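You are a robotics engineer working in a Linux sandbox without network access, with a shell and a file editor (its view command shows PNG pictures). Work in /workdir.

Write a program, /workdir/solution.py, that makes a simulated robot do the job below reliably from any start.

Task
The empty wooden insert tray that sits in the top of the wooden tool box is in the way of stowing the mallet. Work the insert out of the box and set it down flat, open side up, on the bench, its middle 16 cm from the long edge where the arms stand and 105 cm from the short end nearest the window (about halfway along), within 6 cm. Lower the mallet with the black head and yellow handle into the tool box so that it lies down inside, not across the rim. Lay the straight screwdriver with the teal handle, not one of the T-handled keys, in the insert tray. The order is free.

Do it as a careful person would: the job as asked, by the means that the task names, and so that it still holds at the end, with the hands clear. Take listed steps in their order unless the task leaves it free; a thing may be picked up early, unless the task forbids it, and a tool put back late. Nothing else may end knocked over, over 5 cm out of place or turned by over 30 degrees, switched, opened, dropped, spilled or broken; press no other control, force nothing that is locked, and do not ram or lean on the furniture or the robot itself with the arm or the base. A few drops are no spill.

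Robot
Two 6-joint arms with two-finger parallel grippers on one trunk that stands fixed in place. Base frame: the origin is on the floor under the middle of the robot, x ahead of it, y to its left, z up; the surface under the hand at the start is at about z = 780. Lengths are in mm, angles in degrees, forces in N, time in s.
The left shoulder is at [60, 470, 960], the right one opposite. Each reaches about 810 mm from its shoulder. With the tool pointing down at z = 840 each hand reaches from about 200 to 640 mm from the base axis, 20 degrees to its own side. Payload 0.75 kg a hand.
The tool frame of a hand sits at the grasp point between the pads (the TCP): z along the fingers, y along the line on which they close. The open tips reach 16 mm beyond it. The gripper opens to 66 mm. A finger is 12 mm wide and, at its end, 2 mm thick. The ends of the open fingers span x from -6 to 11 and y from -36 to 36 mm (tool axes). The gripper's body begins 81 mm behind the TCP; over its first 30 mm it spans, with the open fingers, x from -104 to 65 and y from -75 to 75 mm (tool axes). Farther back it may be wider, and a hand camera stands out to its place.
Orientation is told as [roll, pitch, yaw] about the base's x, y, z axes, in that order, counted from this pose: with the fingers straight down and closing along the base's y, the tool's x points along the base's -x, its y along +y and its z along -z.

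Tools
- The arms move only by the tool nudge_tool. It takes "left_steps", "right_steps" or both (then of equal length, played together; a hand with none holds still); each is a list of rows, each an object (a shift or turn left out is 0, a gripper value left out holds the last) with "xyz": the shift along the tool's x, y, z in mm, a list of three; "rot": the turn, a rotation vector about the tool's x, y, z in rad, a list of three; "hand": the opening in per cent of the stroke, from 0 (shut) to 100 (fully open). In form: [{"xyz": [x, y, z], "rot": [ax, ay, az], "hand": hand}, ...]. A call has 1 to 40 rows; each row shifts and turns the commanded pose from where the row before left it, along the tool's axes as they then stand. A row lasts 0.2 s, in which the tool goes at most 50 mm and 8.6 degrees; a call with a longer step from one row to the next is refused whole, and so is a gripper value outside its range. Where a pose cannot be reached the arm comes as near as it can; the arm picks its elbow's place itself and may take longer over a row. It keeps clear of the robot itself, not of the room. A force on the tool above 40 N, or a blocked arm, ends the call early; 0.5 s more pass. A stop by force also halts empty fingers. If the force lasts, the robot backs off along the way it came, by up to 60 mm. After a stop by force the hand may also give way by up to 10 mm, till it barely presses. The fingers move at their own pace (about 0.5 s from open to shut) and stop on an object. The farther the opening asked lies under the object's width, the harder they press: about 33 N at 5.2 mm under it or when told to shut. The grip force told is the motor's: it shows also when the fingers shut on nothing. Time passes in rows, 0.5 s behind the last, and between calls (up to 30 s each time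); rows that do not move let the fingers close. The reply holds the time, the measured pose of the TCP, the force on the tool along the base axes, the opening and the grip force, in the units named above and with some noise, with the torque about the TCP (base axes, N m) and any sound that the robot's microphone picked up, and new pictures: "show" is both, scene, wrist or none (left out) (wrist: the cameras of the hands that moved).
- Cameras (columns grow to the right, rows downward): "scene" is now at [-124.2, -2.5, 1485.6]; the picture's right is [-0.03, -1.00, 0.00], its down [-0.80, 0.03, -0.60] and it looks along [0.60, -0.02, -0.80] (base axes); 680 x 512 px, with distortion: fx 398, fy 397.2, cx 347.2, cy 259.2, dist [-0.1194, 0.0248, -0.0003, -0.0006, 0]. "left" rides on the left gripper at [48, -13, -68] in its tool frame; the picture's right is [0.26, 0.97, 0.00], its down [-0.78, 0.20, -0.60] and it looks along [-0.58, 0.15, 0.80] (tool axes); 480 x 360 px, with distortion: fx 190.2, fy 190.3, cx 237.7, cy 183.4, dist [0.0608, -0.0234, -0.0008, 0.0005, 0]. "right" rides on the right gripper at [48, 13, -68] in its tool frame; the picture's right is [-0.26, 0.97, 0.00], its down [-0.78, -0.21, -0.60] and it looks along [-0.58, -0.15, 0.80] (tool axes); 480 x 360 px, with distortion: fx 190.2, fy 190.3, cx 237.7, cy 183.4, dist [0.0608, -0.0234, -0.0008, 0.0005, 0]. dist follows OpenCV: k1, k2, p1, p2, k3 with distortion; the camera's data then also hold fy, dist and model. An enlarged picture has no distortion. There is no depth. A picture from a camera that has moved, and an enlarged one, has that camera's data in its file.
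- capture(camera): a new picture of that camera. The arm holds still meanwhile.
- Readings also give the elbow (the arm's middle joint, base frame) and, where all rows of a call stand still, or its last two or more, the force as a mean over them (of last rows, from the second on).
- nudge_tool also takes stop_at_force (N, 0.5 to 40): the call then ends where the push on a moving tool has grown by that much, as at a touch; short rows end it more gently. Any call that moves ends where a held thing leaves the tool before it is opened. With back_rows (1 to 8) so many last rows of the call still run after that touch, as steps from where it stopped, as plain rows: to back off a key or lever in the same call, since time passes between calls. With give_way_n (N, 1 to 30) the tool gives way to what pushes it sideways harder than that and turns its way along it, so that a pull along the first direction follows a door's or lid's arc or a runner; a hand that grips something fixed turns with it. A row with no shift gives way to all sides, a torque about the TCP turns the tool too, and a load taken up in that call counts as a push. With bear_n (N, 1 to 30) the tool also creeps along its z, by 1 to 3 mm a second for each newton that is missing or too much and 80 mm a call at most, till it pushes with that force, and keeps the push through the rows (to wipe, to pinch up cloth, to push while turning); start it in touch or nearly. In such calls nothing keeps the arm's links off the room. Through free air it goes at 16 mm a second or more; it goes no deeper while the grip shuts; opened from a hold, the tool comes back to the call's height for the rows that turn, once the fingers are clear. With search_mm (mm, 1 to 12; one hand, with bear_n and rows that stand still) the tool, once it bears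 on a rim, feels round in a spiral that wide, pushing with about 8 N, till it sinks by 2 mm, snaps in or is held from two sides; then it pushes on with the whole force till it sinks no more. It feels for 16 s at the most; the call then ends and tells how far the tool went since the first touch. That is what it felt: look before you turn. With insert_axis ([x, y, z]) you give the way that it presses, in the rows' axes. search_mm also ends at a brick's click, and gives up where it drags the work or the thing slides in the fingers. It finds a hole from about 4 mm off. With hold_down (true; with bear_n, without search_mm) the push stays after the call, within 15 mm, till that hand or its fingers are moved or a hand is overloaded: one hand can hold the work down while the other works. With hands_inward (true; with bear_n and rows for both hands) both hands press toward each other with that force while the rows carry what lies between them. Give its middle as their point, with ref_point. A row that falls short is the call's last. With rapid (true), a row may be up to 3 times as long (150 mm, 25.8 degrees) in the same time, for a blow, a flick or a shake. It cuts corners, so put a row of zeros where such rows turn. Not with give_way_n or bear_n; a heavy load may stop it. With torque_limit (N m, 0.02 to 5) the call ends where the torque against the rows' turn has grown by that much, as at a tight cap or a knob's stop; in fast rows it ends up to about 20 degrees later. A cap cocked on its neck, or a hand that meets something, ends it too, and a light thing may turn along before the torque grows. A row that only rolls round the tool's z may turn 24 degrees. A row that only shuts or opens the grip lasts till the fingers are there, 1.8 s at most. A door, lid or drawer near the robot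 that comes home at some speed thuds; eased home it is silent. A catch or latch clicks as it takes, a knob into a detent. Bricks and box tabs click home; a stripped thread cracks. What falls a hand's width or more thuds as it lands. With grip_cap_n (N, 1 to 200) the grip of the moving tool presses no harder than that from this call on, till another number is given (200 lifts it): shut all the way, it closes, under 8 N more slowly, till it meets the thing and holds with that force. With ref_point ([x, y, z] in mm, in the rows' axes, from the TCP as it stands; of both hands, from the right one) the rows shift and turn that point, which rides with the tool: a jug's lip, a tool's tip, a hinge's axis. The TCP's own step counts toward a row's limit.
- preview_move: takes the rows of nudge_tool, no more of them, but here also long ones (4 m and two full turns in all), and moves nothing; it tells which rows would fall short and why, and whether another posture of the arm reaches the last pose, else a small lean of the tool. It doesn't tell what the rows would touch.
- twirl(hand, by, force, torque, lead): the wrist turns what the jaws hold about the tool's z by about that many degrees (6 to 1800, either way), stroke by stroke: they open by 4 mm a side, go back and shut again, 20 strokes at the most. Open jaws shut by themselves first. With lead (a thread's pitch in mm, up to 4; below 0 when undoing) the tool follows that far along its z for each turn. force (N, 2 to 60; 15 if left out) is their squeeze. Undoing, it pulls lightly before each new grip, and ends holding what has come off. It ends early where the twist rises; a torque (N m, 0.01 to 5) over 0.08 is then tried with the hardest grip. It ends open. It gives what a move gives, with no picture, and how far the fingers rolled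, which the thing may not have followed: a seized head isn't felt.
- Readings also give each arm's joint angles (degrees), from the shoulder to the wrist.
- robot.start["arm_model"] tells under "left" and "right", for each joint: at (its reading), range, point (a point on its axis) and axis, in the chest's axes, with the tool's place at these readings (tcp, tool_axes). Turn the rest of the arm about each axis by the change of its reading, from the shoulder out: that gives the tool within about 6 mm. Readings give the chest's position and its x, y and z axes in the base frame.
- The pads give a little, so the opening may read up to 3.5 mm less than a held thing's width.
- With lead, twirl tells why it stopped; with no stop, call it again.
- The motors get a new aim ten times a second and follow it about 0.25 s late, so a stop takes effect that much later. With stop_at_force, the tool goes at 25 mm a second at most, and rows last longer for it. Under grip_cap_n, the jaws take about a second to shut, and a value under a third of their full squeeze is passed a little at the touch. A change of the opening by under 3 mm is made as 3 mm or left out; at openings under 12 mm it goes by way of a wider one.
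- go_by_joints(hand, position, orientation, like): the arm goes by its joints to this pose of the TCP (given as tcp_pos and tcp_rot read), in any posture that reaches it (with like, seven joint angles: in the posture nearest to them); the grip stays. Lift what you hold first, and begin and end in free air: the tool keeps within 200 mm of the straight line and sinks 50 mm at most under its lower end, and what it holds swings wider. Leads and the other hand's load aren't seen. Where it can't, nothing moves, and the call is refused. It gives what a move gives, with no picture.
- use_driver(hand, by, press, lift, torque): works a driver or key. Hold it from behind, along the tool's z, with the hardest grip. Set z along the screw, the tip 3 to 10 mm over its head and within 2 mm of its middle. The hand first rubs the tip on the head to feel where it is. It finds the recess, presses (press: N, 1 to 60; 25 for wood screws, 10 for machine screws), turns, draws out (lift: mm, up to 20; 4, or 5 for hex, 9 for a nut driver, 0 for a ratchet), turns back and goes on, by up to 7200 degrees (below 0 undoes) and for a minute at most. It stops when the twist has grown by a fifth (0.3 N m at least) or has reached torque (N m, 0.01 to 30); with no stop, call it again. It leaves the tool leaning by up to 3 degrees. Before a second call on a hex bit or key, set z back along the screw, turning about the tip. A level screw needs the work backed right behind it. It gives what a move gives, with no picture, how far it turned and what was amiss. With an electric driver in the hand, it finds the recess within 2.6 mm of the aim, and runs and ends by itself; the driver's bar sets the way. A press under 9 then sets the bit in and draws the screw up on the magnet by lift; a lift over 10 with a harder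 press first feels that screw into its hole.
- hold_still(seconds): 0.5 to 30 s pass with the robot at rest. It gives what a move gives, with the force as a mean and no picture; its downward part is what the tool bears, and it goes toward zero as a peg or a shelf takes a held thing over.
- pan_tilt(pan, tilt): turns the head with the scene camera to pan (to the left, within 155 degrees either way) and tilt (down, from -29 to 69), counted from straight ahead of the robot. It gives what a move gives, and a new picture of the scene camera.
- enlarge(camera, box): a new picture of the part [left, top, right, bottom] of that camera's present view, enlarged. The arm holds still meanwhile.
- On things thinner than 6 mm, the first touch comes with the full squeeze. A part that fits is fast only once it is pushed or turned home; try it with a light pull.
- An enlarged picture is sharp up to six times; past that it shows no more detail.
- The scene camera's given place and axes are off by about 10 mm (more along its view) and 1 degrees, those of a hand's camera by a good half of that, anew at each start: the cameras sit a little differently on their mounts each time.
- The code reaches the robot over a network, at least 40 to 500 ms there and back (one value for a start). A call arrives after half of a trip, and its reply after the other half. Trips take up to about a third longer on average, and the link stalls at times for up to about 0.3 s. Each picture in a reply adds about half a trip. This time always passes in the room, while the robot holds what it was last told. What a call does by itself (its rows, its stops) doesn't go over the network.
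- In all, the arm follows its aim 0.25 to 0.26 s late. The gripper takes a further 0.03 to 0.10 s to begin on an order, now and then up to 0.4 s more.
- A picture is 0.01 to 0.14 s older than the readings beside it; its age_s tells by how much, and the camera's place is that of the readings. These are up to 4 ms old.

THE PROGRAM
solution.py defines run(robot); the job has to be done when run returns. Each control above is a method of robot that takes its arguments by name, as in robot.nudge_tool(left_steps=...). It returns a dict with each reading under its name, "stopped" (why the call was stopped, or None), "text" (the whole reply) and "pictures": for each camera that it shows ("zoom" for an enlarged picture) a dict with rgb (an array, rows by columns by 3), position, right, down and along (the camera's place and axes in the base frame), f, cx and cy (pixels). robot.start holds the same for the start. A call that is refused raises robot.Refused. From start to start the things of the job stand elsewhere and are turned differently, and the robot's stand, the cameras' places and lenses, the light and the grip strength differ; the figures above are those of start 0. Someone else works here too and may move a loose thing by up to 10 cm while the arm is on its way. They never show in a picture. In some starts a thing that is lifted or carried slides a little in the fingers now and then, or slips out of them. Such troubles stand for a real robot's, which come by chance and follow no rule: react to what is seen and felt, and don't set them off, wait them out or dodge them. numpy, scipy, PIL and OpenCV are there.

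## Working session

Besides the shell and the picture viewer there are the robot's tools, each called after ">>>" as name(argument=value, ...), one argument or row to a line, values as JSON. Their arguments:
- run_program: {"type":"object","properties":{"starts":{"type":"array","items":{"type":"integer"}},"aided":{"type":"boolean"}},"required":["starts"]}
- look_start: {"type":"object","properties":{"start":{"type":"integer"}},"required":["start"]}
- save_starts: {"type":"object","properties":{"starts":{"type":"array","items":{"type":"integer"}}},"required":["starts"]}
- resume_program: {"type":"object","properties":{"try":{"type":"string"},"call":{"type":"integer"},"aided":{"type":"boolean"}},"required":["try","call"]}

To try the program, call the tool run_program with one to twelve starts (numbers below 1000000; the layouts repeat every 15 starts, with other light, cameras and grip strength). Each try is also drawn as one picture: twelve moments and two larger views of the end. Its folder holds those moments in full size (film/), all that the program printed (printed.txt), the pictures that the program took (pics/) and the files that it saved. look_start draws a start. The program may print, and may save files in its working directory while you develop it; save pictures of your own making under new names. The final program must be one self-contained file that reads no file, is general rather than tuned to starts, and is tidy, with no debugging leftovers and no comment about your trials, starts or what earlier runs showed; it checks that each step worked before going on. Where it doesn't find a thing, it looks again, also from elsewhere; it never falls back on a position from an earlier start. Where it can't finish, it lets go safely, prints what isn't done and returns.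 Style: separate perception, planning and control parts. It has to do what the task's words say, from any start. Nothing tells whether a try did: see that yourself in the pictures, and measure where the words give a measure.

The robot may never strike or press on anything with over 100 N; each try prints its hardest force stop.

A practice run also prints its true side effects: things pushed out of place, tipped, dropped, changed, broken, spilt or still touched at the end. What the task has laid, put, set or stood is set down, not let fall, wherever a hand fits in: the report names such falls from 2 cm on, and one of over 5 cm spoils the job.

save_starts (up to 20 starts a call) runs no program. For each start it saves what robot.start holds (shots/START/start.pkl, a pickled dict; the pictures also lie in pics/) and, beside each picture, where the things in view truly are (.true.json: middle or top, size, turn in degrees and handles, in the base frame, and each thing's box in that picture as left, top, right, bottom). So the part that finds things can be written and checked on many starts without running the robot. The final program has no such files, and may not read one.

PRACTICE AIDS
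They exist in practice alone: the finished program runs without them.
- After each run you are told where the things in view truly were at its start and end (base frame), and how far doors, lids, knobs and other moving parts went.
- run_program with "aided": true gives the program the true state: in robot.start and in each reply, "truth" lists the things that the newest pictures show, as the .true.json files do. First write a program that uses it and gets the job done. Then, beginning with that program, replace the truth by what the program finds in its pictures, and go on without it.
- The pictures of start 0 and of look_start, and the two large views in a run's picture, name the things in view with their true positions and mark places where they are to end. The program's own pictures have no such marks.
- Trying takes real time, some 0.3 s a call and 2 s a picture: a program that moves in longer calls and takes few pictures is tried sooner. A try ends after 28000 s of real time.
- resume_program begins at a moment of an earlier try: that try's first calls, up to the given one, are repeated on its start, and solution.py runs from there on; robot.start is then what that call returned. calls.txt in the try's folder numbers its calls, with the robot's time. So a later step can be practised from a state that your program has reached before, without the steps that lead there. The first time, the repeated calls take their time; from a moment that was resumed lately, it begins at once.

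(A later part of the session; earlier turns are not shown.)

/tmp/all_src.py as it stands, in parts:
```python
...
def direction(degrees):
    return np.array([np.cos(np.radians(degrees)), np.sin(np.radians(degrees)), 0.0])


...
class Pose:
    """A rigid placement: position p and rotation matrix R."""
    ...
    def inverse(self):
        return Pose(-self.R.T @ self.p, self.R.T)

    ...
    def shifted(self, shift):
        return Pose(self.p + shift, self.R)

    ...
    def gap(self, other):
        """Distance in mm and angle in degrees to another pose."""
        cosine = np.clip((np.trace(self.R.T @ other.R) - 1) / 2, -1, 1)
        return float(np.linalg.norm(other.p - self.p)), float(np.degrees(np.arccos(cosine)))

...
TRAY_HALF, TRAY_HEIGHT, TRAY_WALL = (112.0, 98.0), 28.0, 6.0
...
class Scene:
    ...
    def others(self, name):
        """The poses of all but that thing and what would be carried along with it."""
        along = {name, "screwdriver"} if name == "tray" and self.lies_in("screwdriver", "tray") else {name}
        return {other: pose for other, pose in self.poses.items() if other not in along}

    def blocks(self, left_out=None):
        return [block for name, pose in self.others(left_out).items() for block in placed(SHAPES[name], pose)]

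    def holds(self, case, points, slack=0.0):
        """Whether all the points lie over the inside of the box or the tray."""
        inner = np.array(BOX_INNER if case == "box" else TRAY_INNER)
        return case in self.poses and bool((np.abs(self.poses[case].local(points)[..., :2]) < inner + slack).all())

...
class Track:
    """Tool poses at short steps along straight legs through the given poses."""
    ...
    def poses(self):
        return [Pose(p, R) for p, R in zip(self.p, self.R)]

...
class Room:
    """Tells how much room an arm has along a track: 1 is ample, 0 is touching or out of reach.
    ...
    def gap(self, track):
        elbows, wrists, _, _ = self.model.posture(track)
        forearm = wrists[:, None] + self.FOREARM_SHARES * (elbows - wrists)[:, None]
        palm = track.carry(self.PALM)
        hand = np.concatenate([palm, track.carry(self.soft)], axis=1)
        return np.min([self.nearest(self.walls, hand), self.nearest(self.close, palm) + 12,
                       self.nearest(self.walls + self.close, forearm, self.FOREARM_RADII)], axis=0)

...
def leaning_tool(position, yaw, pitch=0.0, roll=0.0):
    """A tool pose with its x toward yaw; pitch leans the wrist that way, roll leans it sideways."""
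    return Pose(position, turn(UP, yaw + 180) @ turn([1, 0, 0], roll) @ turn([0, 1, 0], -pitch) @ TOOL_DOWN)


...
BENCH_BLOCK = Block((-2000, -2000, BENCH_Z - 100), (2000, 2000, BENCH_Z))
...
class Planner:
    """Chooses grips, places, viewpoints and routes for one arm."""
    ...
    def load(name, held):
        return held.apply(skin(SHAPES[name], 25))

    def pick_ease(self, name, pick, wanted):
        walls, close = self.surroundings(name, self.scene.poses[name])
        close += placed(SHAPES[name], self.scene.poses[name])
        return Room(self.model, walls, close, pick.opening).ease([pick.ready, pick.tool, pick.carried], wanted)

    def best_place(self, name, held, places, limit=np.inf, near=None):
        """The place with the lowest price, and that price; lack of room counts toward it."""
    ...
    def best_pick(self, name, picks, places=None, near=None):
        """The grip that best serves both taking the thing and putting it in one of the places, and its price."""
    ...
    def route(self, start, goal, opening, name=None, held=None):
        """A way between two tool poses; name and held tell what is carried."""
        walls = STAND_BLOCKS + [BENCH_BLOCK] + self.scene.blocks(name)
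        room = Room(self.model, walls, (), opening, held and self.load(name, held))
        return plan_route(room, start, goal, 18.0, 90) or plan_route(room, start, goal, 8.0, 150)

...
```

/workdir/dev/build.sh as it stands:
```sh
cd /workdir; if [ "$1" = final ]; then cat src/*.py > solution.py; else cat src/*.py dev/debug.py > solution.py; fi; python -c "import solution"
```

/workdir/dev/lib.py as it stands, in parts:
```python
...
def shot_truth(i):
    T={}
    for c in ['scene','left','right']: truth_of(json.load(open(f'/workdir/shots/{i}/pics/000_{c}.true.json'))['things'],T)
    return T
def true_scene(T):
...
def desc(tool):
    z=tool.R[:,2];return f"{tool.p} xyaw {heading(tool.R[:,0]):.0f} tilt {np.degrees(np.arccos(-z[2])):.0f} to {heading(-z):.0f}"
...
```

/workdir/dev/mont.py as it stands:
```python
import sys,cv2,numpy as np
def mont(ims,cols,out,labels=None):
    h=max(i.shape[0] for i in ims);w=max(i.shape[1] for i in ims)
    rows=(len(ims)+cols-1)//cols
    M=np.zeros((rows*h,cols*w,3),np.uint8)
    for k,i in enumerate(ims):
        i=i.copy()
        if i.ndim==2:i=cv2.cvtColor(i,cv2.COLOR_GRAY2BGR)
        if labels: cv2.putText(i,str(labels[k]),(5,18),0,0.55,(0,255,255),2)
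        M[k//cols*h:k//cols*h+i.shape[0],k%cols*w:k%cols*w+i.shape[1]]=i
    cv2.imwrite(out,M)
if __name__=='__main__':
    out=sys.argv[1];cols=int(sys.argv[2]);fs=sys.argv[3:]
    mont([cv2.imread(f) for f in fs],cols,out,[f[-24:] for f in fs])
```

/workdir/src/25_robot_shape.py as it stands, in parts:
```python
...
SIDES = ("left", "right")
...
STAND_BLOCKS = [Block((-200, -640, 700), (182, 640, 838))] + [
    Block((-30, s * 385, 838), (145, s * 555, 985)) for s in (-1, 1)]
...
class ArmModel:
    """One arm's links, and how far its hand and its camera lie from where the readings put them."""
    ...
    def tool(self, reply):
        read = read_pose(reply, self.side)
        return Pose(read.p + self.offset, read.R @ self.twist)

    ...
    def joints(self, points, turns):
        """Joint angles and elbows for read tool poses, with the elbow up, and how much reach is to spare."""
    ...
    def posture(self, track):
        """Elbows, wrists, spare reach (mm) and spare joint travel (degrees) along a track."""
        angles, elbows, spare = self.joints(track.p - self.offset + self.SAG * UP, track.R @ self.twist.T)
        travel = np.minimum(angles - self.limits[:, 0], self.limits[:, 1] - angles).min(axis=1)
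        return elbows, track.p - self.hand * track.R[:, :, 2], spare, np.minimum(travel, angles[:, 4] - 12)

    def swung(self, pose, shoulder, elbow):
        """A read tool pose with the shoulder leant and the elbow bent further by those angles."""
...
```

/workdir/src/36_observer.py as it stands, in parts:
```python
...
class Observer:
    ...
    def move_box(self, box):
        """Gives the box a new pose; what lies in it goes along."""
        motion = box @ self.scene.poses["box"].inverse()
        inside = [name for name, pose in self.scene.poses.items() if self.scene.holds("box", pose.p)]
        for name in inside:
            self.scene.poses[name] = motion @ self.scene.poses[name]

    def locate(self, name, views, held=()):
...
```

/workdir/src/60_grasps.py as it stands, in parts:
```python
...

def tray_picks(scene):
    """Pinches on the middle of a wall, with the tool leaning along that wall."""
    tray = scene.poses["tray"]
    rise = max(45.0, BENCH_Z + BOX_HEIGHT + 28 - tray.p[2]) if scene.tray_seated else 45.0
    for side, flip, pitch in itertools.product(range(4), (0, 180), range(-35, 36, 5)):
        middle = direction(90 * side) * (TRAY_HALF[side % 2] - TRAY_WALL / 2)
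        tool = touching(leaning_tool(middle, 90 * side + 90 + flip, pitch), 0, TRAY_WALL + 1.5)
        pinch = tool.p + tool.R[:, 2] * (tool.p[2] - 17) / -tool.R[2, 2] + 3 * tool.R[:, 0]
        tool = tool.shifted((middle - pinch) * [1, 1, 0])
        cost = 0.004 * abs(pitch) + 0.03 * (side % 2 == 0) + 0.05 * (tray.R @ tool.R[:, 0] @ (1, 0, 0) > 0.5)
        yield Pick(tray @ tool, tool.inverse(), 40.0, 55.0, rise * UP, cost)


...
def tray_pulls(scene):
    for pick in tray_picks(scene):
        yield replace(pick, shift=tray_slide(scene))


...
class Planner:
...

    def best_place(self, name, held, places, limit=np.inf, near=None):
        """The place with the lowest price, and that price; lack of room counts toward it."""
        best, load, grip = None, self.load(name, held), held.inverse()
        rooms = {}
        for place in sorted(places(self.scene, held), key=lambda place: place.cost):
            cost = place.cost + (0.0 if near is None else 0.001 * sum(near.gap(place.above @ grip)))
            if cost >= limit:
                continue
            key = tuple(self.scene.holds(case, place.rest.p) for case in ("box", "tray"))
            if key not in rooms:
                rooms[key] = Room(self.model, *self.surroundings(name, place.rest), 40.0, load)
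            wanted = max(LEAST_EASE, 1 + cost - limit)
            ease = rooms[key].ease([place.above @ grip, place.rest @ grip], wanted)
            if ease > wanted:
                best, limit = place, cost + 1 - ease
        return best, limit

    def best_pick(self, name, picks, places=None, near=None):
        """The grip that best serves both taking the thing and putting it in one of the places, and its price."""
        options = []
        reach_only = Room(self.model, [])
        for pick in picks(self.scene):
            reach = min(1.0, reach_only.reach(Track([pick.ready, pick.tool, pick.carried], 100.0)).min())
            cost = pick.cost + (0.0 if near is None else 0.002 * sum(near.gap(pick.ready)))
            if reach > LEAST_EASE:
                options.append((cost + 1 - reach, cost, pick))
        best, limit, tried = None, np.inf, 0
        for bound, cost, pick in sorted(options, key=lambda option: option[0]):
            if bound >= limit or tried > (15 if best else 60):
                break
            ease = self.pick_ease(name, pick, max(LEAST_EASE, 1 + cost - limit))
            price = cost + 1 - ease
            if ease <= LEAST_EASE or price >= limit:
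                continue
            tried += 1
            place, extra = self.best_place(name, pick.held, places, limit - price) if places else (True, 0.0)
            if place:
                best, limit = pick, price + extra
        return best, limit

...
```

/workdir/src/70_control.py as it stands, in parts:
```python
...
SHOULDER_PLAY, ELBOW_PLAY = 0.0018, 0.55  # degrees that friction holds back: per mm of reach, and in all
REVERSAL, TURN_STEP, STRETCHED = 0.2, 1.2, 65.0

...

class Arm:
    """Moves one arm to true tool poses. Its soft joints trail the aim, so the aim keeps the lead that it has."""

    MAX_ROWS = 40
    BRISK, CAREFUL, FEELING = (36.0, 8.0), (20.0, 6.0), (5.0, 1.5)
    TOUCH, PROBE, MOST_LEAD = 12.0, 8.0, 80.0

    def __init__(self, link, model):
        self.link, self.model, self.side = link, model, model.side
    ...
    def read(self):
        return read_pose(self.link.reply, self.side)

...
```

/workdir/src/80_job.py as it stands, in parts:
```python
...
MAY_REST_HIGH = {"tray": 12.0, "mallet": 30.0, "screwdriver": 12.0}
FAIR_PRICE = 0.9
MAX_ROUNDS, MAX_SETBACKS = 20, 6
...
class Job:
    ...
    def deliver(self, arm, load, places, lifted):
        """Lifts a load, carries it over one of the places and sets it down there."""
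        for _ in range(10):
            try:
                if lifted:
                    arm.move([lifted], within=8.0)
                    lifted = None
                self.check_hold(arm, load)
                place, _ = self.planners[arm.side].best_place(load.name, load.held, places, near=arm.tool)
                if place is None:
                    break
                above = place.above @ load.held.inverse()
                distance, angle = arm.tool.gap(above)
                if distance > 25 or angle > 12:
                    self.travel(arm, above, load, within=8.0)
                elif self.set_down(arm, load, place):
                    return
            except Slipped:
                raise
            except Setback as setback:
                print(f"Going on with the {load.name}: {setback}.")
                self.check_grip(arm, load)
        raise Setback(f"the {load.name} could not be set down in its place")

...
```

```bash
cd /workdir && python - <<'E'
import re
p='src/36_observer.py';s=open(p).read()
s=s.replace('''        motion = box @ self.scene.poses["box"].inverse()
        inside = [name for name, pose in self.scene.poses.items() if self.scene.holds("box", pose.p)]
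        for name in inside:
            self.scene.poses[name] = motion @ self.scene.poses[name]
''','''        motion = box @ self.scene.poses["box"].inverse()
        inside = {name: motion @ pose for name, pose in self.scene.others("box").items() if self.scene.holds("box", pose.p)}
        self.scene.poses.update(inside, box=box)
''')
open(p,'w').write(s)
p='src/70_control.py';s=open(p).read()
a=s.index('REVERSAL, TURN_STEP');b=s.index('class Arm:')
s=s[:a]+'''REVERSAL = 0.2


def against_friction(model, track, drive):
    """Aims that draw the tool along a track of read poses: shoulder and elbow lead by what their friction holds back.

    The drive tells, from -1 to 1, which way these two joints were last driven; the one at the end is returned too.
    """
    angles = model.joints(track.p, track.R)[0][:, 1:3]
    aims = []
    for pose, change in zip(track.poses(), np.diff(angles, axis=0, prepend=angles[:1])):
        drive = np.clip(drive + change / REVERSAL, -1, 1)
        reach = np.linalg.norm((pose.p - model.shoulder)[:2])
        aims.append(model.swung(pose, drive[0] * SHOULDER_PLAY * reach, drive[1] * ELBOW_PLAY))
    return aims, drive


'''+s[b:]
open(p,'w').write(s)
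E
cat > dev/t8.py <<'E'
from lib import *
import time
def sp(M,*poses): return [int(M.posture(Track([p]))[2][0]) for p in poses]
for i in (map(int,sys.argv[1:]) if len(sys.argv)>1 else range(15)):
    st=pickle.load(open(f'shots/{i}/start.pkl','rb'));s=true_scene(shot_truth(i))
    steps=[('tray','right',tray_pulls,None),('tray','left',tray_picks,tray_places),('mallet','right',mallet_picks,mallet_places),('screwdriver','left',driver_picks,driver_places)]
    while steps:
        name,h,picks,places=steps.pop(0)
        t0=time.time();M=ArmModel(st,h);P=Planner(M,s);park=leaning_tool(M.shoulder+(240,50*np.sign(M.shoulder[1]),190),180)
        pick,price=P.best_pick(name,picks,places)
        if picks is mallet_picks and not getattr(s,'again',0) and price>FAIR_PRICE:
            print(i,name,'direct',f'{price:.2f}',pick and sp(M,pick.ready,pick.tool,pick.carried));s.again=1;steps[:0]=[(name,h,far_mallet_picks,mallet_rests),(name,h,picks,places)];continue
        if pick is None: print(i,name,'NONE');continue
        r1=P.route(park,pick.ready,66)
        if places is None:
            print(i,'pull',f'{price:.2f}',desc(pick.tool),sp(M,pick.ready,pick.tool,pick.carried),r1 and len(r1));s.poses[name]=s.poses[name].shifted(pick.shift);continue
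        place,pp=P.best_place(name,pick.held,places);pe=P.pick_ease(name,pick,-9);g=pick.held.inverse()
        r2=P.route(pick.carried,place.above@g,20,name,pick.held);s.poses[name]=place.rest;r3=P.route(place.above@g,park,40)
        print(i,name[:4],f'{price:.2f} pe {pe:.2f} le {1+place.cost-pp:.2f}',desc(pick.tool),sp(M,pick.ready,pick.tool,pick.carried),'->',desc(place.rest@g),sp(M,place.above@g,place.rest@g),(place.rest.p-s.tray_goal)[:2] if name=='tray' else f'c{place.cost:.2f}',[r and len(r) for r in(r1,r2,r3)],round(time.time()-t0))
E
sed -i 's/^FAIR_PRICE = 0.9/FAIR_PRICE = 0.55/' src/80_job.py
(python dev/t8.py 0 1 2 3 4 5 6 > /tmp/a.txt &  python dev/t8.py 7 8 9 10 11 12 13 14 > /tmp/b.txt; wait; cat /tmp/a.txt /tmp/b.txt | sed 's/  */ /g; s/xyaw /x/g; s/tilt /t/g; s/ to />/g')
```

```text
0 pull 0.10 [338.2 -26. 954.7] x180 t25>180 [74, 86, 137] 2
0 tray 0.28 pe 0.94 le 1.00 [343. 104. 952.5] x180 t0>-180 [76, 101, 75] -> [341. 425. 804.5] x180 t0>-180 [184, 184] [-12. 0.] [2, 4, 2] 3
0 mall 0.15 pe 1.00 le 0.97 [ 548.6 -340. 804. ] x-160 t13>-160 [145, 142, 136] -> [340. -93. 814.] x90 t13>90 [85, 96] c0.08 [3, 4, 2] 4
0 scre 0.63 pe 0.46 le 1.00 [493.4 294.5 801. ] x89 t10>-1 [84, 103, 98] -> [367.4 303.6 807. ] x135 t10>45 [230, 240] c0.00 [2, 4, 2] 6
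1 pull 0.19 [387. -26. 954.7] x180 t30>180 [69, 76, 125] 2
1 tray 0.23 pe 0.81 le 1.00 [391.4 104. 953.8] x180 t10>180 [75, 93, 68] -> [401.4 425. 805.8] x180 t10>180 [210, 210] [0. 0.] [2, 4, 2] 2
1 mallet direct 0.58 [50, 41, 37]
1 mall 0.53 pe 1.00 le 1.00 [ 655.6 -321.6 805.5] x47 t26>-172 [102, 78, 74] -> [ 488.1 -365.1 805.5] x7 t26>148 [213, 220] c0.37 [3, None, 3] 19
1 mall 0.06 pe 1.00 le 1.00 [ 488.3 -365. 804. ] x180 t12>180 [201, 201, 195] -> [390. -92.2 814. ] x-90 t12>-90 [77, 130] c0.00 [3, 4, 2] 3
1 scre 0.44 pe 0.77 le 1.00 [588.5 260. 801. ] x-108 t22>102 [76, 73, 69] -> [378. 310.7 807. ] x-139 t22>71 [239, 248] c0.00 [3, 3, 2] 4
2 pull 0.67 [385.7 24. 954.6] x180 t35>180 [38, 42, 94] 2
2 tray 0.06 pe 0.94 le 1.00 [393. 154. 952.5] x180 t0>-180 [79, 104, 78] -> [403. 475. 804.5] x180 t0>-180 [242, 242] [0. 0.] [2, 4, 2] 3
2 mallet direct 1.44 [145, 108, 105]
2 mall 0.49 pe 1.00 le 1.00 [ 666.2 -308.1 812.5] x163 t44>-134 [126, 91, 89] -> [ 487.9 -299.7 812.5] x165 t44>-132 [242, 242] c0.25 [3, 2, 3] 2
2 mall 0.12 pe 1.00 le 1.00 [ 491.8 -295. 804. ] x-0 t7>-0 [92, 114, 108] -> [390. -42.3 814. ] x-90 t7>-90 [77, 80] c0.08 [3, 4, 2] 4
2 scre 0.15 pe 1.00 le 1.00 [663.3 311.5 800.2] x168 t30>168 [106, 81, 78] -> [388.2 368.2 806.2] x45 t30>45 [198, 204] c0.00 [3, 3, 3] 4
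3 pull 0.10 [338.2 -26. 954.7] x180 t25>180 [75, 87, 137] 2
3 tray 0.06 pe 0.94 le 1.00 [343. 104. 952.5] x180 t0>-180 [76, 100, 74] -> [353. 425. 804.5] x180 t0>-180 [196, 196] [0. 0.] [2, 4, 2] 3
3 mall 0.26 pe 0.99 le 1.00 [ 510.2 -303.7 802.8] x3 t8>3 [74, 96, 91] -> [340. -70.9 812.8] x90 t8>90 [81, 91] c0.08 [3, 6, 2] 7
3 scre 0.10 pe 1.00 le 1.00 [583.5 248.9 800.1] x174 t20>174 [112, 101, 96] -> [387.7 330. 806.1] x-0 t20>-0 [175, 183] c0.04 [3, 4, 3] 6
4 pull 0.88 [435.7 24. 954.6] x180 t35>180 [20, 22, 72] 3
4 tray 0.20 pe 0.84 le 1.00 [441.4 154. 953.8] x180 t10>180 [78, 95, 70] -> [451.4 475. 805.8] x180 t10>180 [231, 245] [0. 0.] [2, 4, 2] 2
4 mall 0.45 pe 1.00 le 0.74 [ 604.6 -296. 804.1] x168 t17>168 [89, 82, 77] -> [440. -34. 814.1] x-90 t17>-90 [65, 67] c0.11 [3, 4, 2] 6
4 scre 0.62 pe 0.56 le 1.00 [649.2 330.2 803.2] x84 t31>107 [50, 44, 41] -> [426.3 360.2 809.2] x39 t31>62 [182, 188] c0.00 [3, 3, 3] 4
5 pull 0.10 [331.2 -30. 954.7] x180 t25>180 [80, 92, 143] 2
5 tray 0.06 pe 0.94 le 1.00 [336. 100. 952.5] x180 t0>-180 [77, 101, 75] -> [353. 425. 804.5] x180 t0>-180 [196, 196] [0. 0.] [2, 4, 2] 3
5 mall 0.20 pe 1.00 le 1.00 [ 646.8 -402.3 804.1] x168 t23>168 [104, 87, 82] -> [333. -97.4 814.1] x90 t23>90 [89, 76] c0.12 [3, 4, 2] 3
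5 scre 0.00 pe 1.00 le 1.00 [545.7 335.8 798. ] x-115 t0>-180 [90, 99, 94] -> [322.1 302.1 804. ] x45 t0>-180 [211, 211] c0.00 [3, 4, 2] 6
6 pull 0.20 [387. -26. 954.7] x180 t30>180 [69, 76, 125] 2
6 tray 0.23 pe 0.81 le 1.00 [391.4 104. 953.8] x180 t10>180 [75, 93, 68] -> [401.4 425. 805.8] x180 t10>180 [209, 209] [0. 0.] [2, 4, 2] 3
6 mall 0.36 pe 1.00 le 0.88 [ 565. -328.9 802.8] x-165 t3>-165 [80, 89, 83] -> [390. -70.7 812.8] x90 t3>90 [65, 76] c0.08 [3, 4, 2] 5
6 scre 0.24 pe 1.00 le 1.00 [642.3 253.7 803.2] x-156 t31>-179 [102, 79, 76] -> [380.2 306.3 809.2] x51 t31>28 [170, 177] c0.00 [3, 4, 3] 6
7 pull 0.37 [435.7 -26. 954.6] x180 t35>180 [62, 64, 112] 2
7 tray 0.54 pe 0.54 le 1.00 [440.4 104. 954.3] x180 t15>180 [62, 75, 51] -> [450.4 425. 806.3] x180 t15>180 [241, 241] [0. 0.] [2, 4, 2] 3
7 mall 0.43 pe 0.72 le 0.97 [ 497.8 -313.8 804. ] x-177 t7>-177 [154, 161, 154] -> [440. -92.3 814. ] x-90 t7>-90 [72, 83] c0.08 [2, 4, 2] 5
7 scre 0.71 pe 0.38 le 1.00 [619.2 313.2 801. ] x68 t10>158 [59, 57, 52] -> [420.6 303.6 807. ] x45 t10>135 [226, 237] c0.00 [3, 3, 3] 5
8 pull 0.67 [385.7 24. 954.6] x180 t35>180 [38, 42, 94] 2
8 tray 0.06 pe 0.94 le 1.00 [393. 154. 952.5] x180 t0>-180 [79, 104, 78] -> [403. 475. 804.5] x180 t0>-180 [243, 243] [0. 0.] [2, 4, 2] 3
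8 mallet direct inf None
8 mall 1.21 pe 0.27 le 1.00 [ 632.1 -136.4 812.2] x175 t38>-112 [62, 35, 33] -> [ 485.5 -299.3 812.2] x168 t38>-119 [229, 234] c0.26 [3, 3, 3] 5
8 mall 0.12 pe 1.00 le 1.00 [ 488.2 -295. 804. ] x180 t7>180 [155, 162, 156] -> [390. -42.3 814. ] x-90 t7>-90 [77, 80] c0.08 [3, 4, 2] 4
8 scre 0.28 pe 0.72 le 1.00 [577.9 378.4 798. ] x85 t0>-180 [68, 77, 72] -> [376.3 356.3 804. ] x-135 t0>-180 [236, 236] c0.00 [3, 4, 2] 5
9 pull 0.19 [387. -26. 954.7] x180 t30>180 [69, 76, 125] 2
9 tray 0.23 pe 0.81 le 1.00 [391.4 104. 953.8] x180 t10>180 [75, 93, 68] -> [401.4 425. 805.8] x180 t10>180 [210, 210] [0. 0.] [2, 4, 2] 3
9 mall 0.06 pe 1.00 le 1.00 [ 546.9 -332.5 804. ] x-170 t12>-170 [140, 138, 132] -> [390. -92.2 814. ] x-90 t12>-90 [77, 130] c0.00 [3, 4, 2] 3
9 scre 0.59 pe 0.91 le 1.00 [688.8 254.3 802.8] x-170 t41>170 [106, 69, 68] -> [394.2 320.2 808.8] x53 t41>33 [151, 155] c0.00 [3, 4, 3] 5
10 pull 0.20 [387. -26. 954.7] x180 t30>180 [69, 76, 125] 2
10 tray 0.23 pe 0.81 le 1.00 [391.4 104. 953.8] x180 t10>180 [75, 93, 68] -> [401.4 425. 805.8] x180 t10>180 [210, 210] [0. 0.] [2, 4, 2] 3
10 mall 0.36 pe 1.00 le 0.88 [ 533.8 -315.3 802.8] x-18 t3>-18 [80, 96, 90] -> [390. -70.7 812.8] x90 t3>90 [65, 75] c0.08 [3, 6, 2] 8
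10 scre 0.53 pe 0.80 le 1.00 [691.6 232.2 802.8] x178 t41>158 [98, 61, 60] -> [394.2 320.2 808.8] x53 t41>33 [151, 155] c0.00 [3, 4, 3] 5
11 pull 0.88 [435.7 24. 954.6] x180 t35>180 [20, 22, 72] 3
11 tray 0.21 pe 0.83 le 1.00 [441.4 154. 953.8] x180 t10>180 [78, 95, 70] -> [451.4 475. 805.8] x180 t10>180 [231, 245] [0. 0.] [2, 4, 2] 2
11 mall 0.39 pe 1.00 le 0.75 [ 535. -356. 804.] x-176 t12>-176 [156, 155, 149] -> [440. -42.2 814. ] x-90 t12>-90 [57, 60] c0.08 [3, 4, 2] 5
11 scre 0.46 pe 0.75 le 1.00 [661.8 280.3 802.8] x98 t41>118 [79, 60, 58] -> [428.9 362.9 808.8] x37 t41>57 [160, 164] c0.00 [3, 3, 3] 4
12 pull 0.06 [325.1 -53. 954.3] x178 t15>178 [78, 96, 145] 2
12 tray 0.14 pe 0.88 le 1.00 [331.5 77.1 953.2] x178 t5>178 [74, 96, 70] -> [352.3 375. 805.2] x180 t5>180 [190, 190] [0. 0.] [2, 5, 2] 5
12 mall 0.06 pe 1.00 le 1.00 [ 607.9 -348.5 804. ] x178 t12>178 [85, 82, 77] -> [ 322.5 -118.9 814. ] x-92 t12>-92 [135, 196] c0.00 [3, 4, 2] 4
12 scre 0.29 pe 0.95 le 1.00 [601.7 229.8 803.2] x-136 t31>-159 [94, 81, 77] -> [330.2 256.3 809.2] x51 t31>28 [200, 207] c0.00 [2, 4, 3] 5
13 pull 0.10 [338.2 -26. 954.7] x180 t25>180 [75, 86, 137] 2
13 tray 0.10 pe 0.94 le 1.00 [343. 104. 952.5] x180 t0>-180 [76, 101, 75] -> [341. 425. 804.5] x180 t0>-180 [184, 184] [-12. 0.] [2, 4, 2] 3
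13 mall 0.46 pe 0.97 le 0.85 [ 644.2 -372.5 803.1] x166 t33>166 [139, 111, 107] -> [340. 31.7 813.1] x-90 t33>-90 [63, 122] c0.00 [3, 4, 2] 5
13 scre 0.00 pe 1.00 le 1.00 [559.3 376.1 798. ] x-128 t0>-180 [86, 95, 90] -> [310.1 302.1 804. ] x45 t0>-180 [201, 201] c0.00 [3, 4, 2] 4
14 pull 0.10 [338.2 -26. 954.7] x180 t25>180 [75, 87, 137] 2
14 tray 0.10 pe 0.94 le 1.00 [343. 104. 952.5] x180 t0>-180 [76, 100, 75] -> [341. 425. 804.5] x180 t0>-180 [184, 184] [-12. 0.] [2, 4, 2] 2
14 mall 0.18 pe 0.98 le 0.98 [ 625.1 -320.8 804.1] x-3 t18>177 [88, 78, 73] -> [340. -93.2 814.1] x-90 t18>90 [73, 82] c0.08 [3, 4, 2] 3
14 scre 0.06 pe 1.00 le 1.00 [589.2 281.4 800.1] x-156 t20>-156 [95, 89, 85] -> [313. 305. 806.1] x45 t20>45 [223, 223] c0.00 [3, 3, 3] 5
```

```bash
cd /workdir && cat > dev/t20.py <<'E'
from lib import *
def sp(M,*poses): return [int(M.posture(Track([p]))[2][0]) for p in poses]
for i in (2,4,7,8,11):
    st=pickle.load(open(f'shots/{i}/start.pkl','rb'));s=true_scene(shot_truth(i))
    for h in SIDES:
        M=ArmModel(st,h);P=Planner(M,s);pick,price=P.best_pick('tray',tray_pulls,None)
        if pick: print(i,h,f'{price:.2f}',desc(pick.tool),sp(M,pick.ready,pick.tool,pick.carried))
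i=1
st=pickle.load(open(f'shots/{i}/start.pkl','rb'));s=true_scene(shot_truth(i));s.poses['tray']=Pose(s.tray_goal)
M=ArmModel(st,'right');P=Planner(M,s)
pick,price=P.best_pick('mallet',far_mallet_picks,mallet_rests);place,pp=P.best_place('mallet',pick.held,mallet_rests);g=pick.held.inverse()
print(s.poses['mallet'],place.rest)
tr=Track([pick.carried,place.above@g]);a,_,spare=M.joints(tr.p,tr.R);print(a,spare,M.limits)
room=Room(M,STAND_BLOCKS+[BENCH_BLOCK]+s.blocks('mallet'),(),20,P.load('mallet',pick.held));print(room.gap(tr),room.reach(tr))
E
python dev/t20.py
```

```text
2 left 0.74 [385.7  24.  954.6] xyaw 180 tilt 35 to 180 [79, 84, 32]
2 right 0.67 [385.7  24.  954.6] xyaw 180 tilt 35 to 180 [38, 42, 94]
4 right 0.88 [435.7  24.  954.6] xyaw 180 tilt 35 to 180 [20, 22, 72]
7 right 0.37 [435.7 -26.  954.6] xyaw 180 tilt 35 to 180 [62, 64, 112]
8 left 0.74 [385.7  24.  954.6] xyaw 180 tilt 35 to 180 [80, 84, 32]
8 right 0.67 [385.7  24.  954.6] xyaw 180 tilt 35 to 180 [38, 42, 94]
11 right 0.88 [435.7  24.  954.6] xyaw 180 tilt 35 to 180 [20, 22, 72]
[611.0, -358.9, 809.0] [0.0, 3.0, 40.0] [430.0, -365.0, 809.0] [0.0, 3.0, 0.0]
[[ 15.   43.   69.3  -4.6  41.6 154. ]
 [ 15.8  39.5  75.9  -8.5  39.1 161.9]
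 [ 16.6  36.3  81.8 -12.6  37.4 170.1]
 [ 17.4  33.3  87.1 -16.8  36.3 178.6]
 [ 18.3  30.6  91.9 -20.9  35.8 187.1]
 [ 19.3  28.1  96.3 -24.7  35.8 195.4]
 [ 20.2  25.7 100.3 -28.1  36.2 203.5]
 [ 21.2  23.5 104.1 -30.9  37.  211.1]
 [ 22.2  21.3 107.7 -33.2  38.1 218.2]
 [ 23.2  19.3 111.  -35.   39.4 224.9]] [ 76.1  93.9 111.2 127.8 143.8 159.2 174.1 188.4 202.1 215.4] [[-175.  175.]
 [-104.   70.]
 [   2.  178.]
 [-175.  175.]
 [-105.  126.]
 [-175.  175.]]
[39.2 39.8 40.3 39.4 34.9 34.5 35.6 37.4 39.7 42.6] [ 1.   1.2  0.5 -0.3 -1.1 -1.9 -2.7 -3.5 -4.2 -4.8]
```

```bash
cd /workdir && python - <<'E'
p='src/60_grasps.py';s=open(p).read()
s=s.replace('''def tray_picks(scene):
    """Pinches on the middle of a wall, with the tool leaning along that wall."""''','''def tray_picks(scene, offsets=(0,)):
    """Pinches on a wall, so far from its middle, with the tool leaning along that wall."""''')
s=s.replace('''    for side, flip, pitch in itertools.product(range(4), (0, 180), range(-35, 36, 5)):
        middle = direction(90 * side) * (TRAY_HALF[side % 2] - TRAY_WALL / 2)
''','''    for side, offset, flip, pitch in itertools.product(range(4), offsets, (0, 180), range(-35, 36, 5)):
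        middle = direction(90 * side) * (TRAY_HALF[side % 2] - TRAY_WALL / 2) + direction(90 * side + 90) * offset
''')
s=s.replace("cost = 0.004 * abs(pitch) + 0.03 * (side % 2 == 0) +","cost = 0.004 * abs(pitch) + 0.002 * abs(offset) + 0.03 * (side % 2 == 0) +")
s=s.replace("    for pick in tray_picks(scene):\n        yield replace","    for pick in tray_picks(scene, (0, -25, 25, -45, 45, -60, 60)):\n        yield replace")
s=s.replace('''    def best_place(self, name, held, places, limit=np.inf, near=None):
        """The place with the lowest price, and that price; lack of room counts toward it."""
        best, load, grip = None, self.load(name, held), held.inverse()
        rooms = {}
        for place in sorted(places(self.scene, held), key=lambda place: place.cost):
            cost = place.cost + (0.0 if near is None else 0.001 * sum(near.gap(place.above @ grip)))
            if cost >= limit:
                continue
''','''    def winding(self, start, goal):
        """The cost of the wrist's roll between two tool poses, which has to go the long way round its end stop."""
        first, last = (self.model.joints(tool.p[None], tool.R[None])[0][0, -1] for tool in (start, goal))
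        return 0.002 * max(0.0, abs(last - first) - 130)

    def best_place(self, name, held, places, start, limit=np.inf, per_mm=0.0):
        """The place with the lowest price for a tool that starts at that pose, and that price; lack of room counts toward it."""
        best, load, grip = None, self.load(name, held), held.inverse()
        rooms = {}
        for place in sorted(places(self.scene, held), key=lambda place: place.cost):
            cost = place.cost + per_mm * sum(start.gap(place.above @ grip))
            cost += self.winding(start, place.above @ grip) if cost < limit else 0.0
            if cost >= limit:
                continue
''')
s=s.replace("self.best_place(name, pick.held, places, limit - price)","self.best_place(name, pick.held, places, pick.carried, limit - price)")
open(p,'w').write(s)
p='src/80_job.py';s=open(p).read()
s=s.replace("best_place(load.name, load.held, places, near=arm.tool)","best_place(load.name, load.held, places, arm.tool, per_mm=0.001)")
open(p,'w').write(s)
p='dev/t8.py';s=open(p).read()
s=s.replace("P.best_place(name,pick.held,places)","P.best_place(name,pick.held,places,pick.carried)")
open(p,'w').write(s)
E
(python dev/t8.py 1 2 3 > /tmp/a.txt &  python dev/t8.py 4 8 10 > /tmp/b.txt; wait; cat /tmp/a.txt /tmp/b.txt | grep -v "tray\|scre" | sed 's/  */ /g; s/xyaw /x/g; s/tilt /t/g; s/ to />/g'); sh dev/build.sh
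```

```text
1 pull 0.19 [387. -26. 954.7] x180 t30>180 [69, 76, 125] 2
1 mallet direct 0.58 [50, 41, 37]
1 mall 0.74 pe 1.00 le 0.95 [ 655.6 -321.6 805.5] x47 t26>-172 [102, 78, 74] -> [ 491.9 -344.9 805.5] x-173 t26>-32 [86, 91] c0.53 [3, 4, 3] 9
1 mall 0.08 pe 1.00 le 1.00 [ 492.2 -345. 804. ] x-0 t3>180 [151, 162, 156] -> [390. -92.7 814. ] x-90 t3>90 [82, 92] c0.08 [3, 4, 2] 4
2 pull 0.57 [338.2 24. 951.1] x-0 t35>180 [53, 59, 113] 2
2 mallet direct 1.44 [145, 108, 105]
2 mall 0.49 pe 1.00 le 1.00 [ 666.2 -308.1 812.5] x163 t44>-134 [126, 91, 89] -> [ 487.9 -299.7 812.5] x165 t44>-132 [242, 242] c0.25 [3, 2, 3] 3
2 mall 0.12 pe 1.00 le 1.00 [ 491.8 -295. 804. ] x-0 t7>-0 [92, 114, 108] -> [390. -42.3 814. ] x-90 t7>-90 [77, 80] c0.08 [3, 4, 2] 5
3 pull 0.10 [338.2 -26. 954.7] x180 t25>180 [75, 87, 137] 2
3 mall 0.45 pe 0.80 le 1.00 [ 510.2 -303.7 802.8] x-177 t8>3 [74, 96, 91] -> [340. -70.9 812.8] x-90 t8>90 [81, 91] c0.08 [2, 5, 2] 5
4 pull 0.76 [388.2 24. 951.1] x-0 t35>180 [39, 43, 94] 2
4 mall 0.45 pe 1.00 le 0.74 [ 604.6 -296. 804.1] x168 t17>168 [89, 82, 77] -> [440. -34. 814.1] x-90 t17>-90 [65, 67] c0.11 [3, 4, 2] 6
8 pull 0.58 [338.2 24. 951.1] x-0 t35>180 [52, 59, 113] 2
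8 mallet direct inf None
8 mall 1.21 pe 0.27 le 1.00 [ 632.1 -136.4 812.2] x175 t38>-112 [62, 35, 33] -> [ 485.5 -299.3 812.2] x168 t38>-119 [229, 234] c0.26 [3, 3, 3] 6
8 mall 0.12 pe 1.00 le 1.00 [ 488.2 -295. 804. ] x180 t7>180 [155, 162, 156] -> [390. -42.3 814. ] x-90 t7>-90 [77, 80] c0.08 [3, 4, 2] 4
10 pull 0.20 [387. -26. 954.7] x180 t30>180 [69, 76, 125] 2
10 mall 0.41 pe 0.90 le 0.97 [ 533.8 -315.3 802.8] x162 t3>-18 [80, 96, 90] -> [390. -70.7 812.8] x-90 t3>90 [88, 75] c0.12 [2, 4, 2] 4
```

>>> run_program(
  starts=[5,1],
  aided=true,
)

```text
start 5: the program ran to its end; ended at 139 s after 62 calls; force stops 0; side effects: none; picture: runs/014_start5/film.png
truly, at the start (base frame, mm): tool tray middle [333.0, 65.0, 942.0], turned -90.0 degrees; stone workbench top [800.0, 340.0, 780.0], turned -90.0 degrees; rubber mallet middle [575.0, -387.0, 809.0], turned -12.0 degrees; wooden tool box middle [340.0, -24.0, 869.0], turned -90.0 degrees; teal screwdriver middle [529.0, 300.0, 789.0], turned -115.0 degrees; tool tray top [333.0, 65.0, 934.0], turned -90.0 degrees; adjustable spanner middle [252.0, -89.0, 798.0], turned -89.0 degrees; long T-handle hex key middle [317.0, 46.0, 795.0], turned -96.0 degrees; 13 mm spanner middle [387.0, 30.0, 794.0], turned -78.0 degrees; long red screwdriver middle [428.0, -82.0, 800.0], turned -91.0 degrees
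truly, at the end (base frame, mm): tool tray middle [332.0, 6.0, 942.0], turned -90.0 degrees; stone workbench top [800.0, 340.0, 780.0], turned -90.0 degrees; rubber mallet middle [575.0, -387.0, 809.0], turned -12.0 degrees; wooden tool box middle [340.0, -24.0, 869.0], turned -90.0 degrees; teal screwdriver middle [329.0, 6.0, 943.0], turned -29.0 degrees; tool tray top [332.0, 6.0, 934.0], turned -90.0 degrees; clutch rotor middle [425.0, 725.0, 840.0], turned to -0.0 degrees (shut 0.0, open 360.0); primer bulb middle [395.0, 788.0, 873.0], slid to -0.0 (shut 0.0, open 6.0); stripped engine middle [451.0, 747.0, 844.0], turned -90.0 degrees; choke lever middle [437.0, 821.0, 893.0], turned to 0.0 degrees (shut 0.0, open 60.0); spark plug middle [508.0, -558.0, 791.0], turned -78.0 degrees; spark plug middle [547.0, -568.0, 790.0], turned -107.0 degrees; short T-spanner middle [544.0, 560.0, 786.0], turned 18.0 degrees; steel parts tray middle [540.0, -590.0, 791.0], turned -86.0 degrees
truly, parts that move: clutch rotor turns from 0 (shut) to 360 (open) degrees: -0 at the start, -0 to -0 on the way, -0 at the end; primer bulb slides from 0 (shut) to 6 (open) mm: -0 at the start, -0 to -0 on the way, -0 at the end; choke lever turns from 0 (shut) to 60 (open) degrees: 0 at the start, 0 to 0 on the way, 0 at the end; clutch drum turns from 0 (shut) to 360 (open) degrees: 0 at the start, 0 to 0 on the way, 0 at the end
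driver True [549.8 339.7 789. ] -115.0 ERR [2.9 1.1 0. ] -0.0 truetilt 0
[42] move1 l [549.4 338.9 834.8] x65 t10>65 off [ 1.9 -0.5 -0. ] 0.6 lead [ 4.8  2.4 -0.9] F [-17.   4.   2.] w 46.0
[44] STOP stopped in row 7 (left hand): the force on the tool changed by as much as was asked; the commanded pose now li
[44] feel 0.4 l [546.8 333.2 799.3] x65 t10>65 off [-0.4  0.7  0.3] 0.2 lead [-0.3  2.  -5.3] F [ 5. -1.  2.] w 45.8
[45] jaws 0 -> 16.1
[46] move1 l [546.8 333.2 839.3] x65 t10>65 off [ 4.8 -0.7  3.4] 1.2 lead [ 5.4  0.6 12.2] F [ 1. -0. -8.] w 16.1
[47] hand l False [ 0.7 -0.6  0.8] [-0.6  1.5 -0.6]
[47] locate tray True [331.3   3.9 928. ] -0.2 ERR [-0.7 -2.1  0. ] -0.2 truetilt 0
[47] held screwdriver [ 3.5  0.8 -5.8 -0.1 -9.2 -2.2] tilt 9.0 ERR [ 1.9 -2.2 -4.6] -2.3 truetilt 2
[48] move3 l [ 305.3   29.2 1008.3] x137 t1>153 off [-1.1  2.3  2.9] 1.2 lead [ 2.5 -3.1 -8.2] F [-9. 18. -8.] w 16.1
[49] hand l False [ 0.7 -0.6  0.8] [-0.6  1.5 -0.6]
[49] locate tray True [331.7   4.4 928. ] -0.0 ERR [-0.3 -1.6  0. ] -0.0 truetilt 0
[49] held screwdriver [ 2.2 -0.2  1.8 -0.6  9.6 -0.7] tilt 9.6 ERR [ 1.6 -1.   1.3] -3.7 truetilt 9
[50] move1 l [ 296.1   24.4 1007. ] x153 t10>155 off [-1.4  1.3 -6.9] 1.4 lead [1.3 0.7 8.6] F [ 10. -20.   4.] w 16.1
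[51] hand l False [ 0.7 -0.6  0.8] [-0.6  1.5 -0.6]
[51] locate tray True [331.6   4.2 928. ] -0.2 ERR [-0.4 -1.8  0. ] -0.2 truetilt 0
[51] held screwdriver [ 0.6  0.1 -0.8  0.1 -0.6  0.4] tilt 1.0 ERR [ 2.9 -1.  -6.7] -2.6 truetilt 4
[52] move1 l [ 295.7   24.4 1007.8] x152 t10>154 off [-0.4 -1.1  2. ] 0.7 lead [ 3.2 -1.9 13.2] F [ 1. -2. -7.] w 16.1
[54] feel -3.4 l [295.7  24.4 957.8] x152 t10>154 off [ 0.7  0.7 -3.3] 0.5 lead [  1.7   0.  -12.1] F [ 1. -2.  4.] w 16.1
[56] move1 l [ 295.7   24.4 1007.8] x152 t10>154 off [ 2.6 -3.3 -1.5] 0.8 lead [ 1.4 -1.  12. ] F [ 2. -1. -7.] w 38.2
[57] hand l True [ 1.7 -1.8  1.6] [-1.4 -0.4 -0.2]
[57] locate screwdriver True [292.   25.8 943. ] -30.2 ERR [ 0.1 -0.8 -0. ] -1.2 truetilt 0
[58] move1 l [ 299.9  519.9 1149.8] x180 t0>-180 off [-1.7  1.3  3.4] 1.7 lead [ 4.9 -0.8 -3. ] F [ -8.  -2. -10.] w 38.2
[59] locate tray True [331.4   4.  928. ] -0.2 ERR [-0.6 -2.  -0. ] -0.2 truetilt 0
[59] locate mallet True [ 702.3 -417.3  809. ] 167.6 ERR [-0.3 -3.2  0. ] -0.4 truetilt 0
[62] locate screwdriver True [290.6  25.8 943. ] -30.0 ERR [-1.2 -0.8 -0. ] -1.0 truetilt 0
Not done: the insert tray is not in its place on the bench; the mallet does not lie in the tool box.

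start 1: the program ran to its end; ended at 282 s after 161 calls; force stops 1, the hardest at 40 N; side effects: none; picture: runs/014_start1/film.png
truly, at the start (base frame, mm): tool tray middle [390.0, 69.0, 942.0], turned -90.0 degrees; stone workbench top [850.0, 340.0, 780.0], turned -90.0 degrees; rubber mallet middle [711.0, -275.0, 809.0], turned -140.0 degrees; wooden tool box middle [397.0, -20.0, 869.0], turned -90.0 degrees; teal screwdriver middle [588.0, 289.0, 789.0], turned 91.0 degrees; tool tray top [390.0, 69.0, 934.0], turned -90.0 degrees; adjustable spanner middle [309.0, -85.0, 798.0], turned -89.0 degrees; long T-handle hex key middle [374.0, 50.0, 795.0], turned -96.0 degrees; 13 mm spanner middle [444.0, 34.0, 794.0], turned -78.0 degrees; long red screwdriver middle [485.0, -78.0, 800.0], turned -91.0 degrees
truly, at the end (base frame, mm): tool tray middle [399.0, 330.0, 794.0], turned -90.0 degrees; stone workbench top [850.0, 340.0, 780.0], turned -90.0 degrees; rubber mallet middle [381.0, -20.0, 829.0], turned -90.0 degrees; wooden tool box middle [397.0, -20.0, 869.0], turned -90.0 degrees; teal screwdriver middle [396.0, 329.0, 795.0], turned 135.0 degrees; tool tray top [399.0, 330.0, 786.0], turned -90.0 degrees; primer bulb middle [445.0, 788.0, 873.0], slid to -0.0 (shut 0.0, open 6.0); clutch rotor middle [475.0, 725.0, 840.0], turned to -0.0 degrees (shut 0.0, open 360.0); stripped engine middle [501.0, 747.0, 844.0], turned -90.0 degrees; spark plug middle [558.0, -558.0, 791.0], turned -78.0 degrees
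truly, parts that move: clutch rotor turns from 0 (shut) to 360 (open) degrees: -0 at the start, -0 to -0 on the way, -0 at the end; primer bulb slides from 0 (shut) to 6 (open) mm: -0 at the start, -0 to -0 on the way, -0 at the end; choke lever turns from 0 (shut) to 60 (open) degrees: 0 at the start, 0 to 0 on the way, 0 at the end; clutch drum turns from 0 (shut) to 360 (open) degrees: 0 at the start, 0 to 0 on the way, 0 at the end; clutch rotor turns from 0 (shut) to 360 (open) degrees: -0 at the start, -0 to -0 on the way, -0 at the end; clutch rotor turns from 0 (shut) to 360 (open) degrees: 0 at the start, 0 to 0 on the way, 0 at the end
250.4 789. ] 90.5 ERR [-8.6  3.9  0. ] -0.5 truetilt 0
[131] pick l driver_picks 0.22 [580.1 261.  798.3] x-90 t10>90
[133] move2 l [580.  271.4 857.4] x-90 t10>90 off [-2.4 -5.4 -4.1] 1.4 lead [ 0.  -0.7 -8.2] F [-20.   7.   1.] w 65.7
[134] hand l True [-1.6  5.7  3.3] [-2.7 -3.1  1.2]
[134] locate screwdriver True [586.4 251.8 789. ] 92.2 ERR [-2.4  5.3  0. ] 1.2 truetilt 0
[136] move1 l [585.7 268.6 833.7] x-88 t10>92 off [-1.7 -1.   1.6] 0.3 lead [ -1.2   1.3 -10. ] F [-10.   2.   4.] w 45.8
[138] STOP stopped in row 7 (left hand): the force on the tool changed by as much as was asked; the commanded pose now li
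[141] STOP stopped in row 2 (left hand): the force on the tool changed by as much as was asked; the commanded pose now li
[143] feel 5.5 l [586.  262.4 798.3] x-88 t10>92 off [ 1.  -0.2  5.7] 0.7 lead [ -9.    1.5 -36.5] F [-24.   8.   7.] w 45.8
[144] jaws 0 -> 16.0
[146] move1 l [586.  262.4 838.3] x-88 t10>92 off [0.6 0.9 0.6] 0.3 lead [ 0.1 -1.6 -3.8] F [-4.  1. -9.] w 16.0
[147] hand l False [-1.6  5.7  3.3] [-2.7 -3.1  1.2]
[147] locate tray True [388.2 331.2 780. ] -0.2 ERR [-6.8  4.2  0. ] 0.8 truetilt 0
[147] held screwdriver [ 2.   2.1 -8.5  0.7 -2.9  0.6] tilt 3.1 ERR [-3.5  7.2 -3.2] 0.8 truetilt 8
[148] move2 l [413.  309.2 862.3] x-46 t13>137 off [-1.2 -0.   0.3] 0.3 lead [ -5.6   1.  -15.9] F [15. -6. -5.] w 16.0
[149] hand l True [-5.   4.5  0.3] [-0.2 -4.2  3.1]
[149] locate tray True [388.3 331.3 780. ] -0.3 ERR [-6.7  4.3  0. ] 0.7 truetilt 0
[149] held screwdriver [-4.6 -1.5  5.7 -3.6 10.   0.2] tilt 11.1 ERR [-2.5  1.5  1.5] 0.4 truetilt 6
[151] move1 l [410.8 310.4 858.8] x-46 t4>88 off [0.8 0.2 0.9] 0.1 lead [ -4.1  -0.2 -26.1] F [-14.   7.  -0.] w 16.0
[153] feel -3.4 l [410.8 310.4 808.8] x-46 t4>88 off [ 1.7 -2.5 -3.4] 0.1 lead [-10.8   4.1 -32.7] F [-3.  2. 14.] w 16.0
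[155] move1 l [410.8 310.4 858.8] x-46 t4>88 off [-0.7  4.5 -8.1] 0.3 lead [ 0.4 -2.4 -9.7] F [ -3.  -0. -11.] w 37.8
[156] hand l True [-9.2  1.2 -2. ] [ 1.4 -4.4  3.1]
[156] locate screwdriver True [417.8 299.2 795. ] 135.4 ERR [-8.3  0.2  0. ] 0.4 truetilt 0
[157] move2 l [ 299.9  520.1 1150.2] x180 t0>-180 off [-6.2  7.8 -6.8] 0.9 lead [ 1.8 -8.5 -6.6] F [  1.  -1. -11.] w 37.8
[158] locate tray True [392.3 333.1 780. ] -0.1 ERR [-6.7  3.1  0. ] -0.1 truetilt 0
[158] locate mallet False [ 377.9 -130.5  819. ] 90.9 ERR [ -3.1  20.  -10. ] 0.9 truetilt 9
[161] locate screwdriver True [418.9 302.4 795. ] 135.1 ERR [-7.1  3.4  0. ] 0.1 truetilt 0
Done.
```

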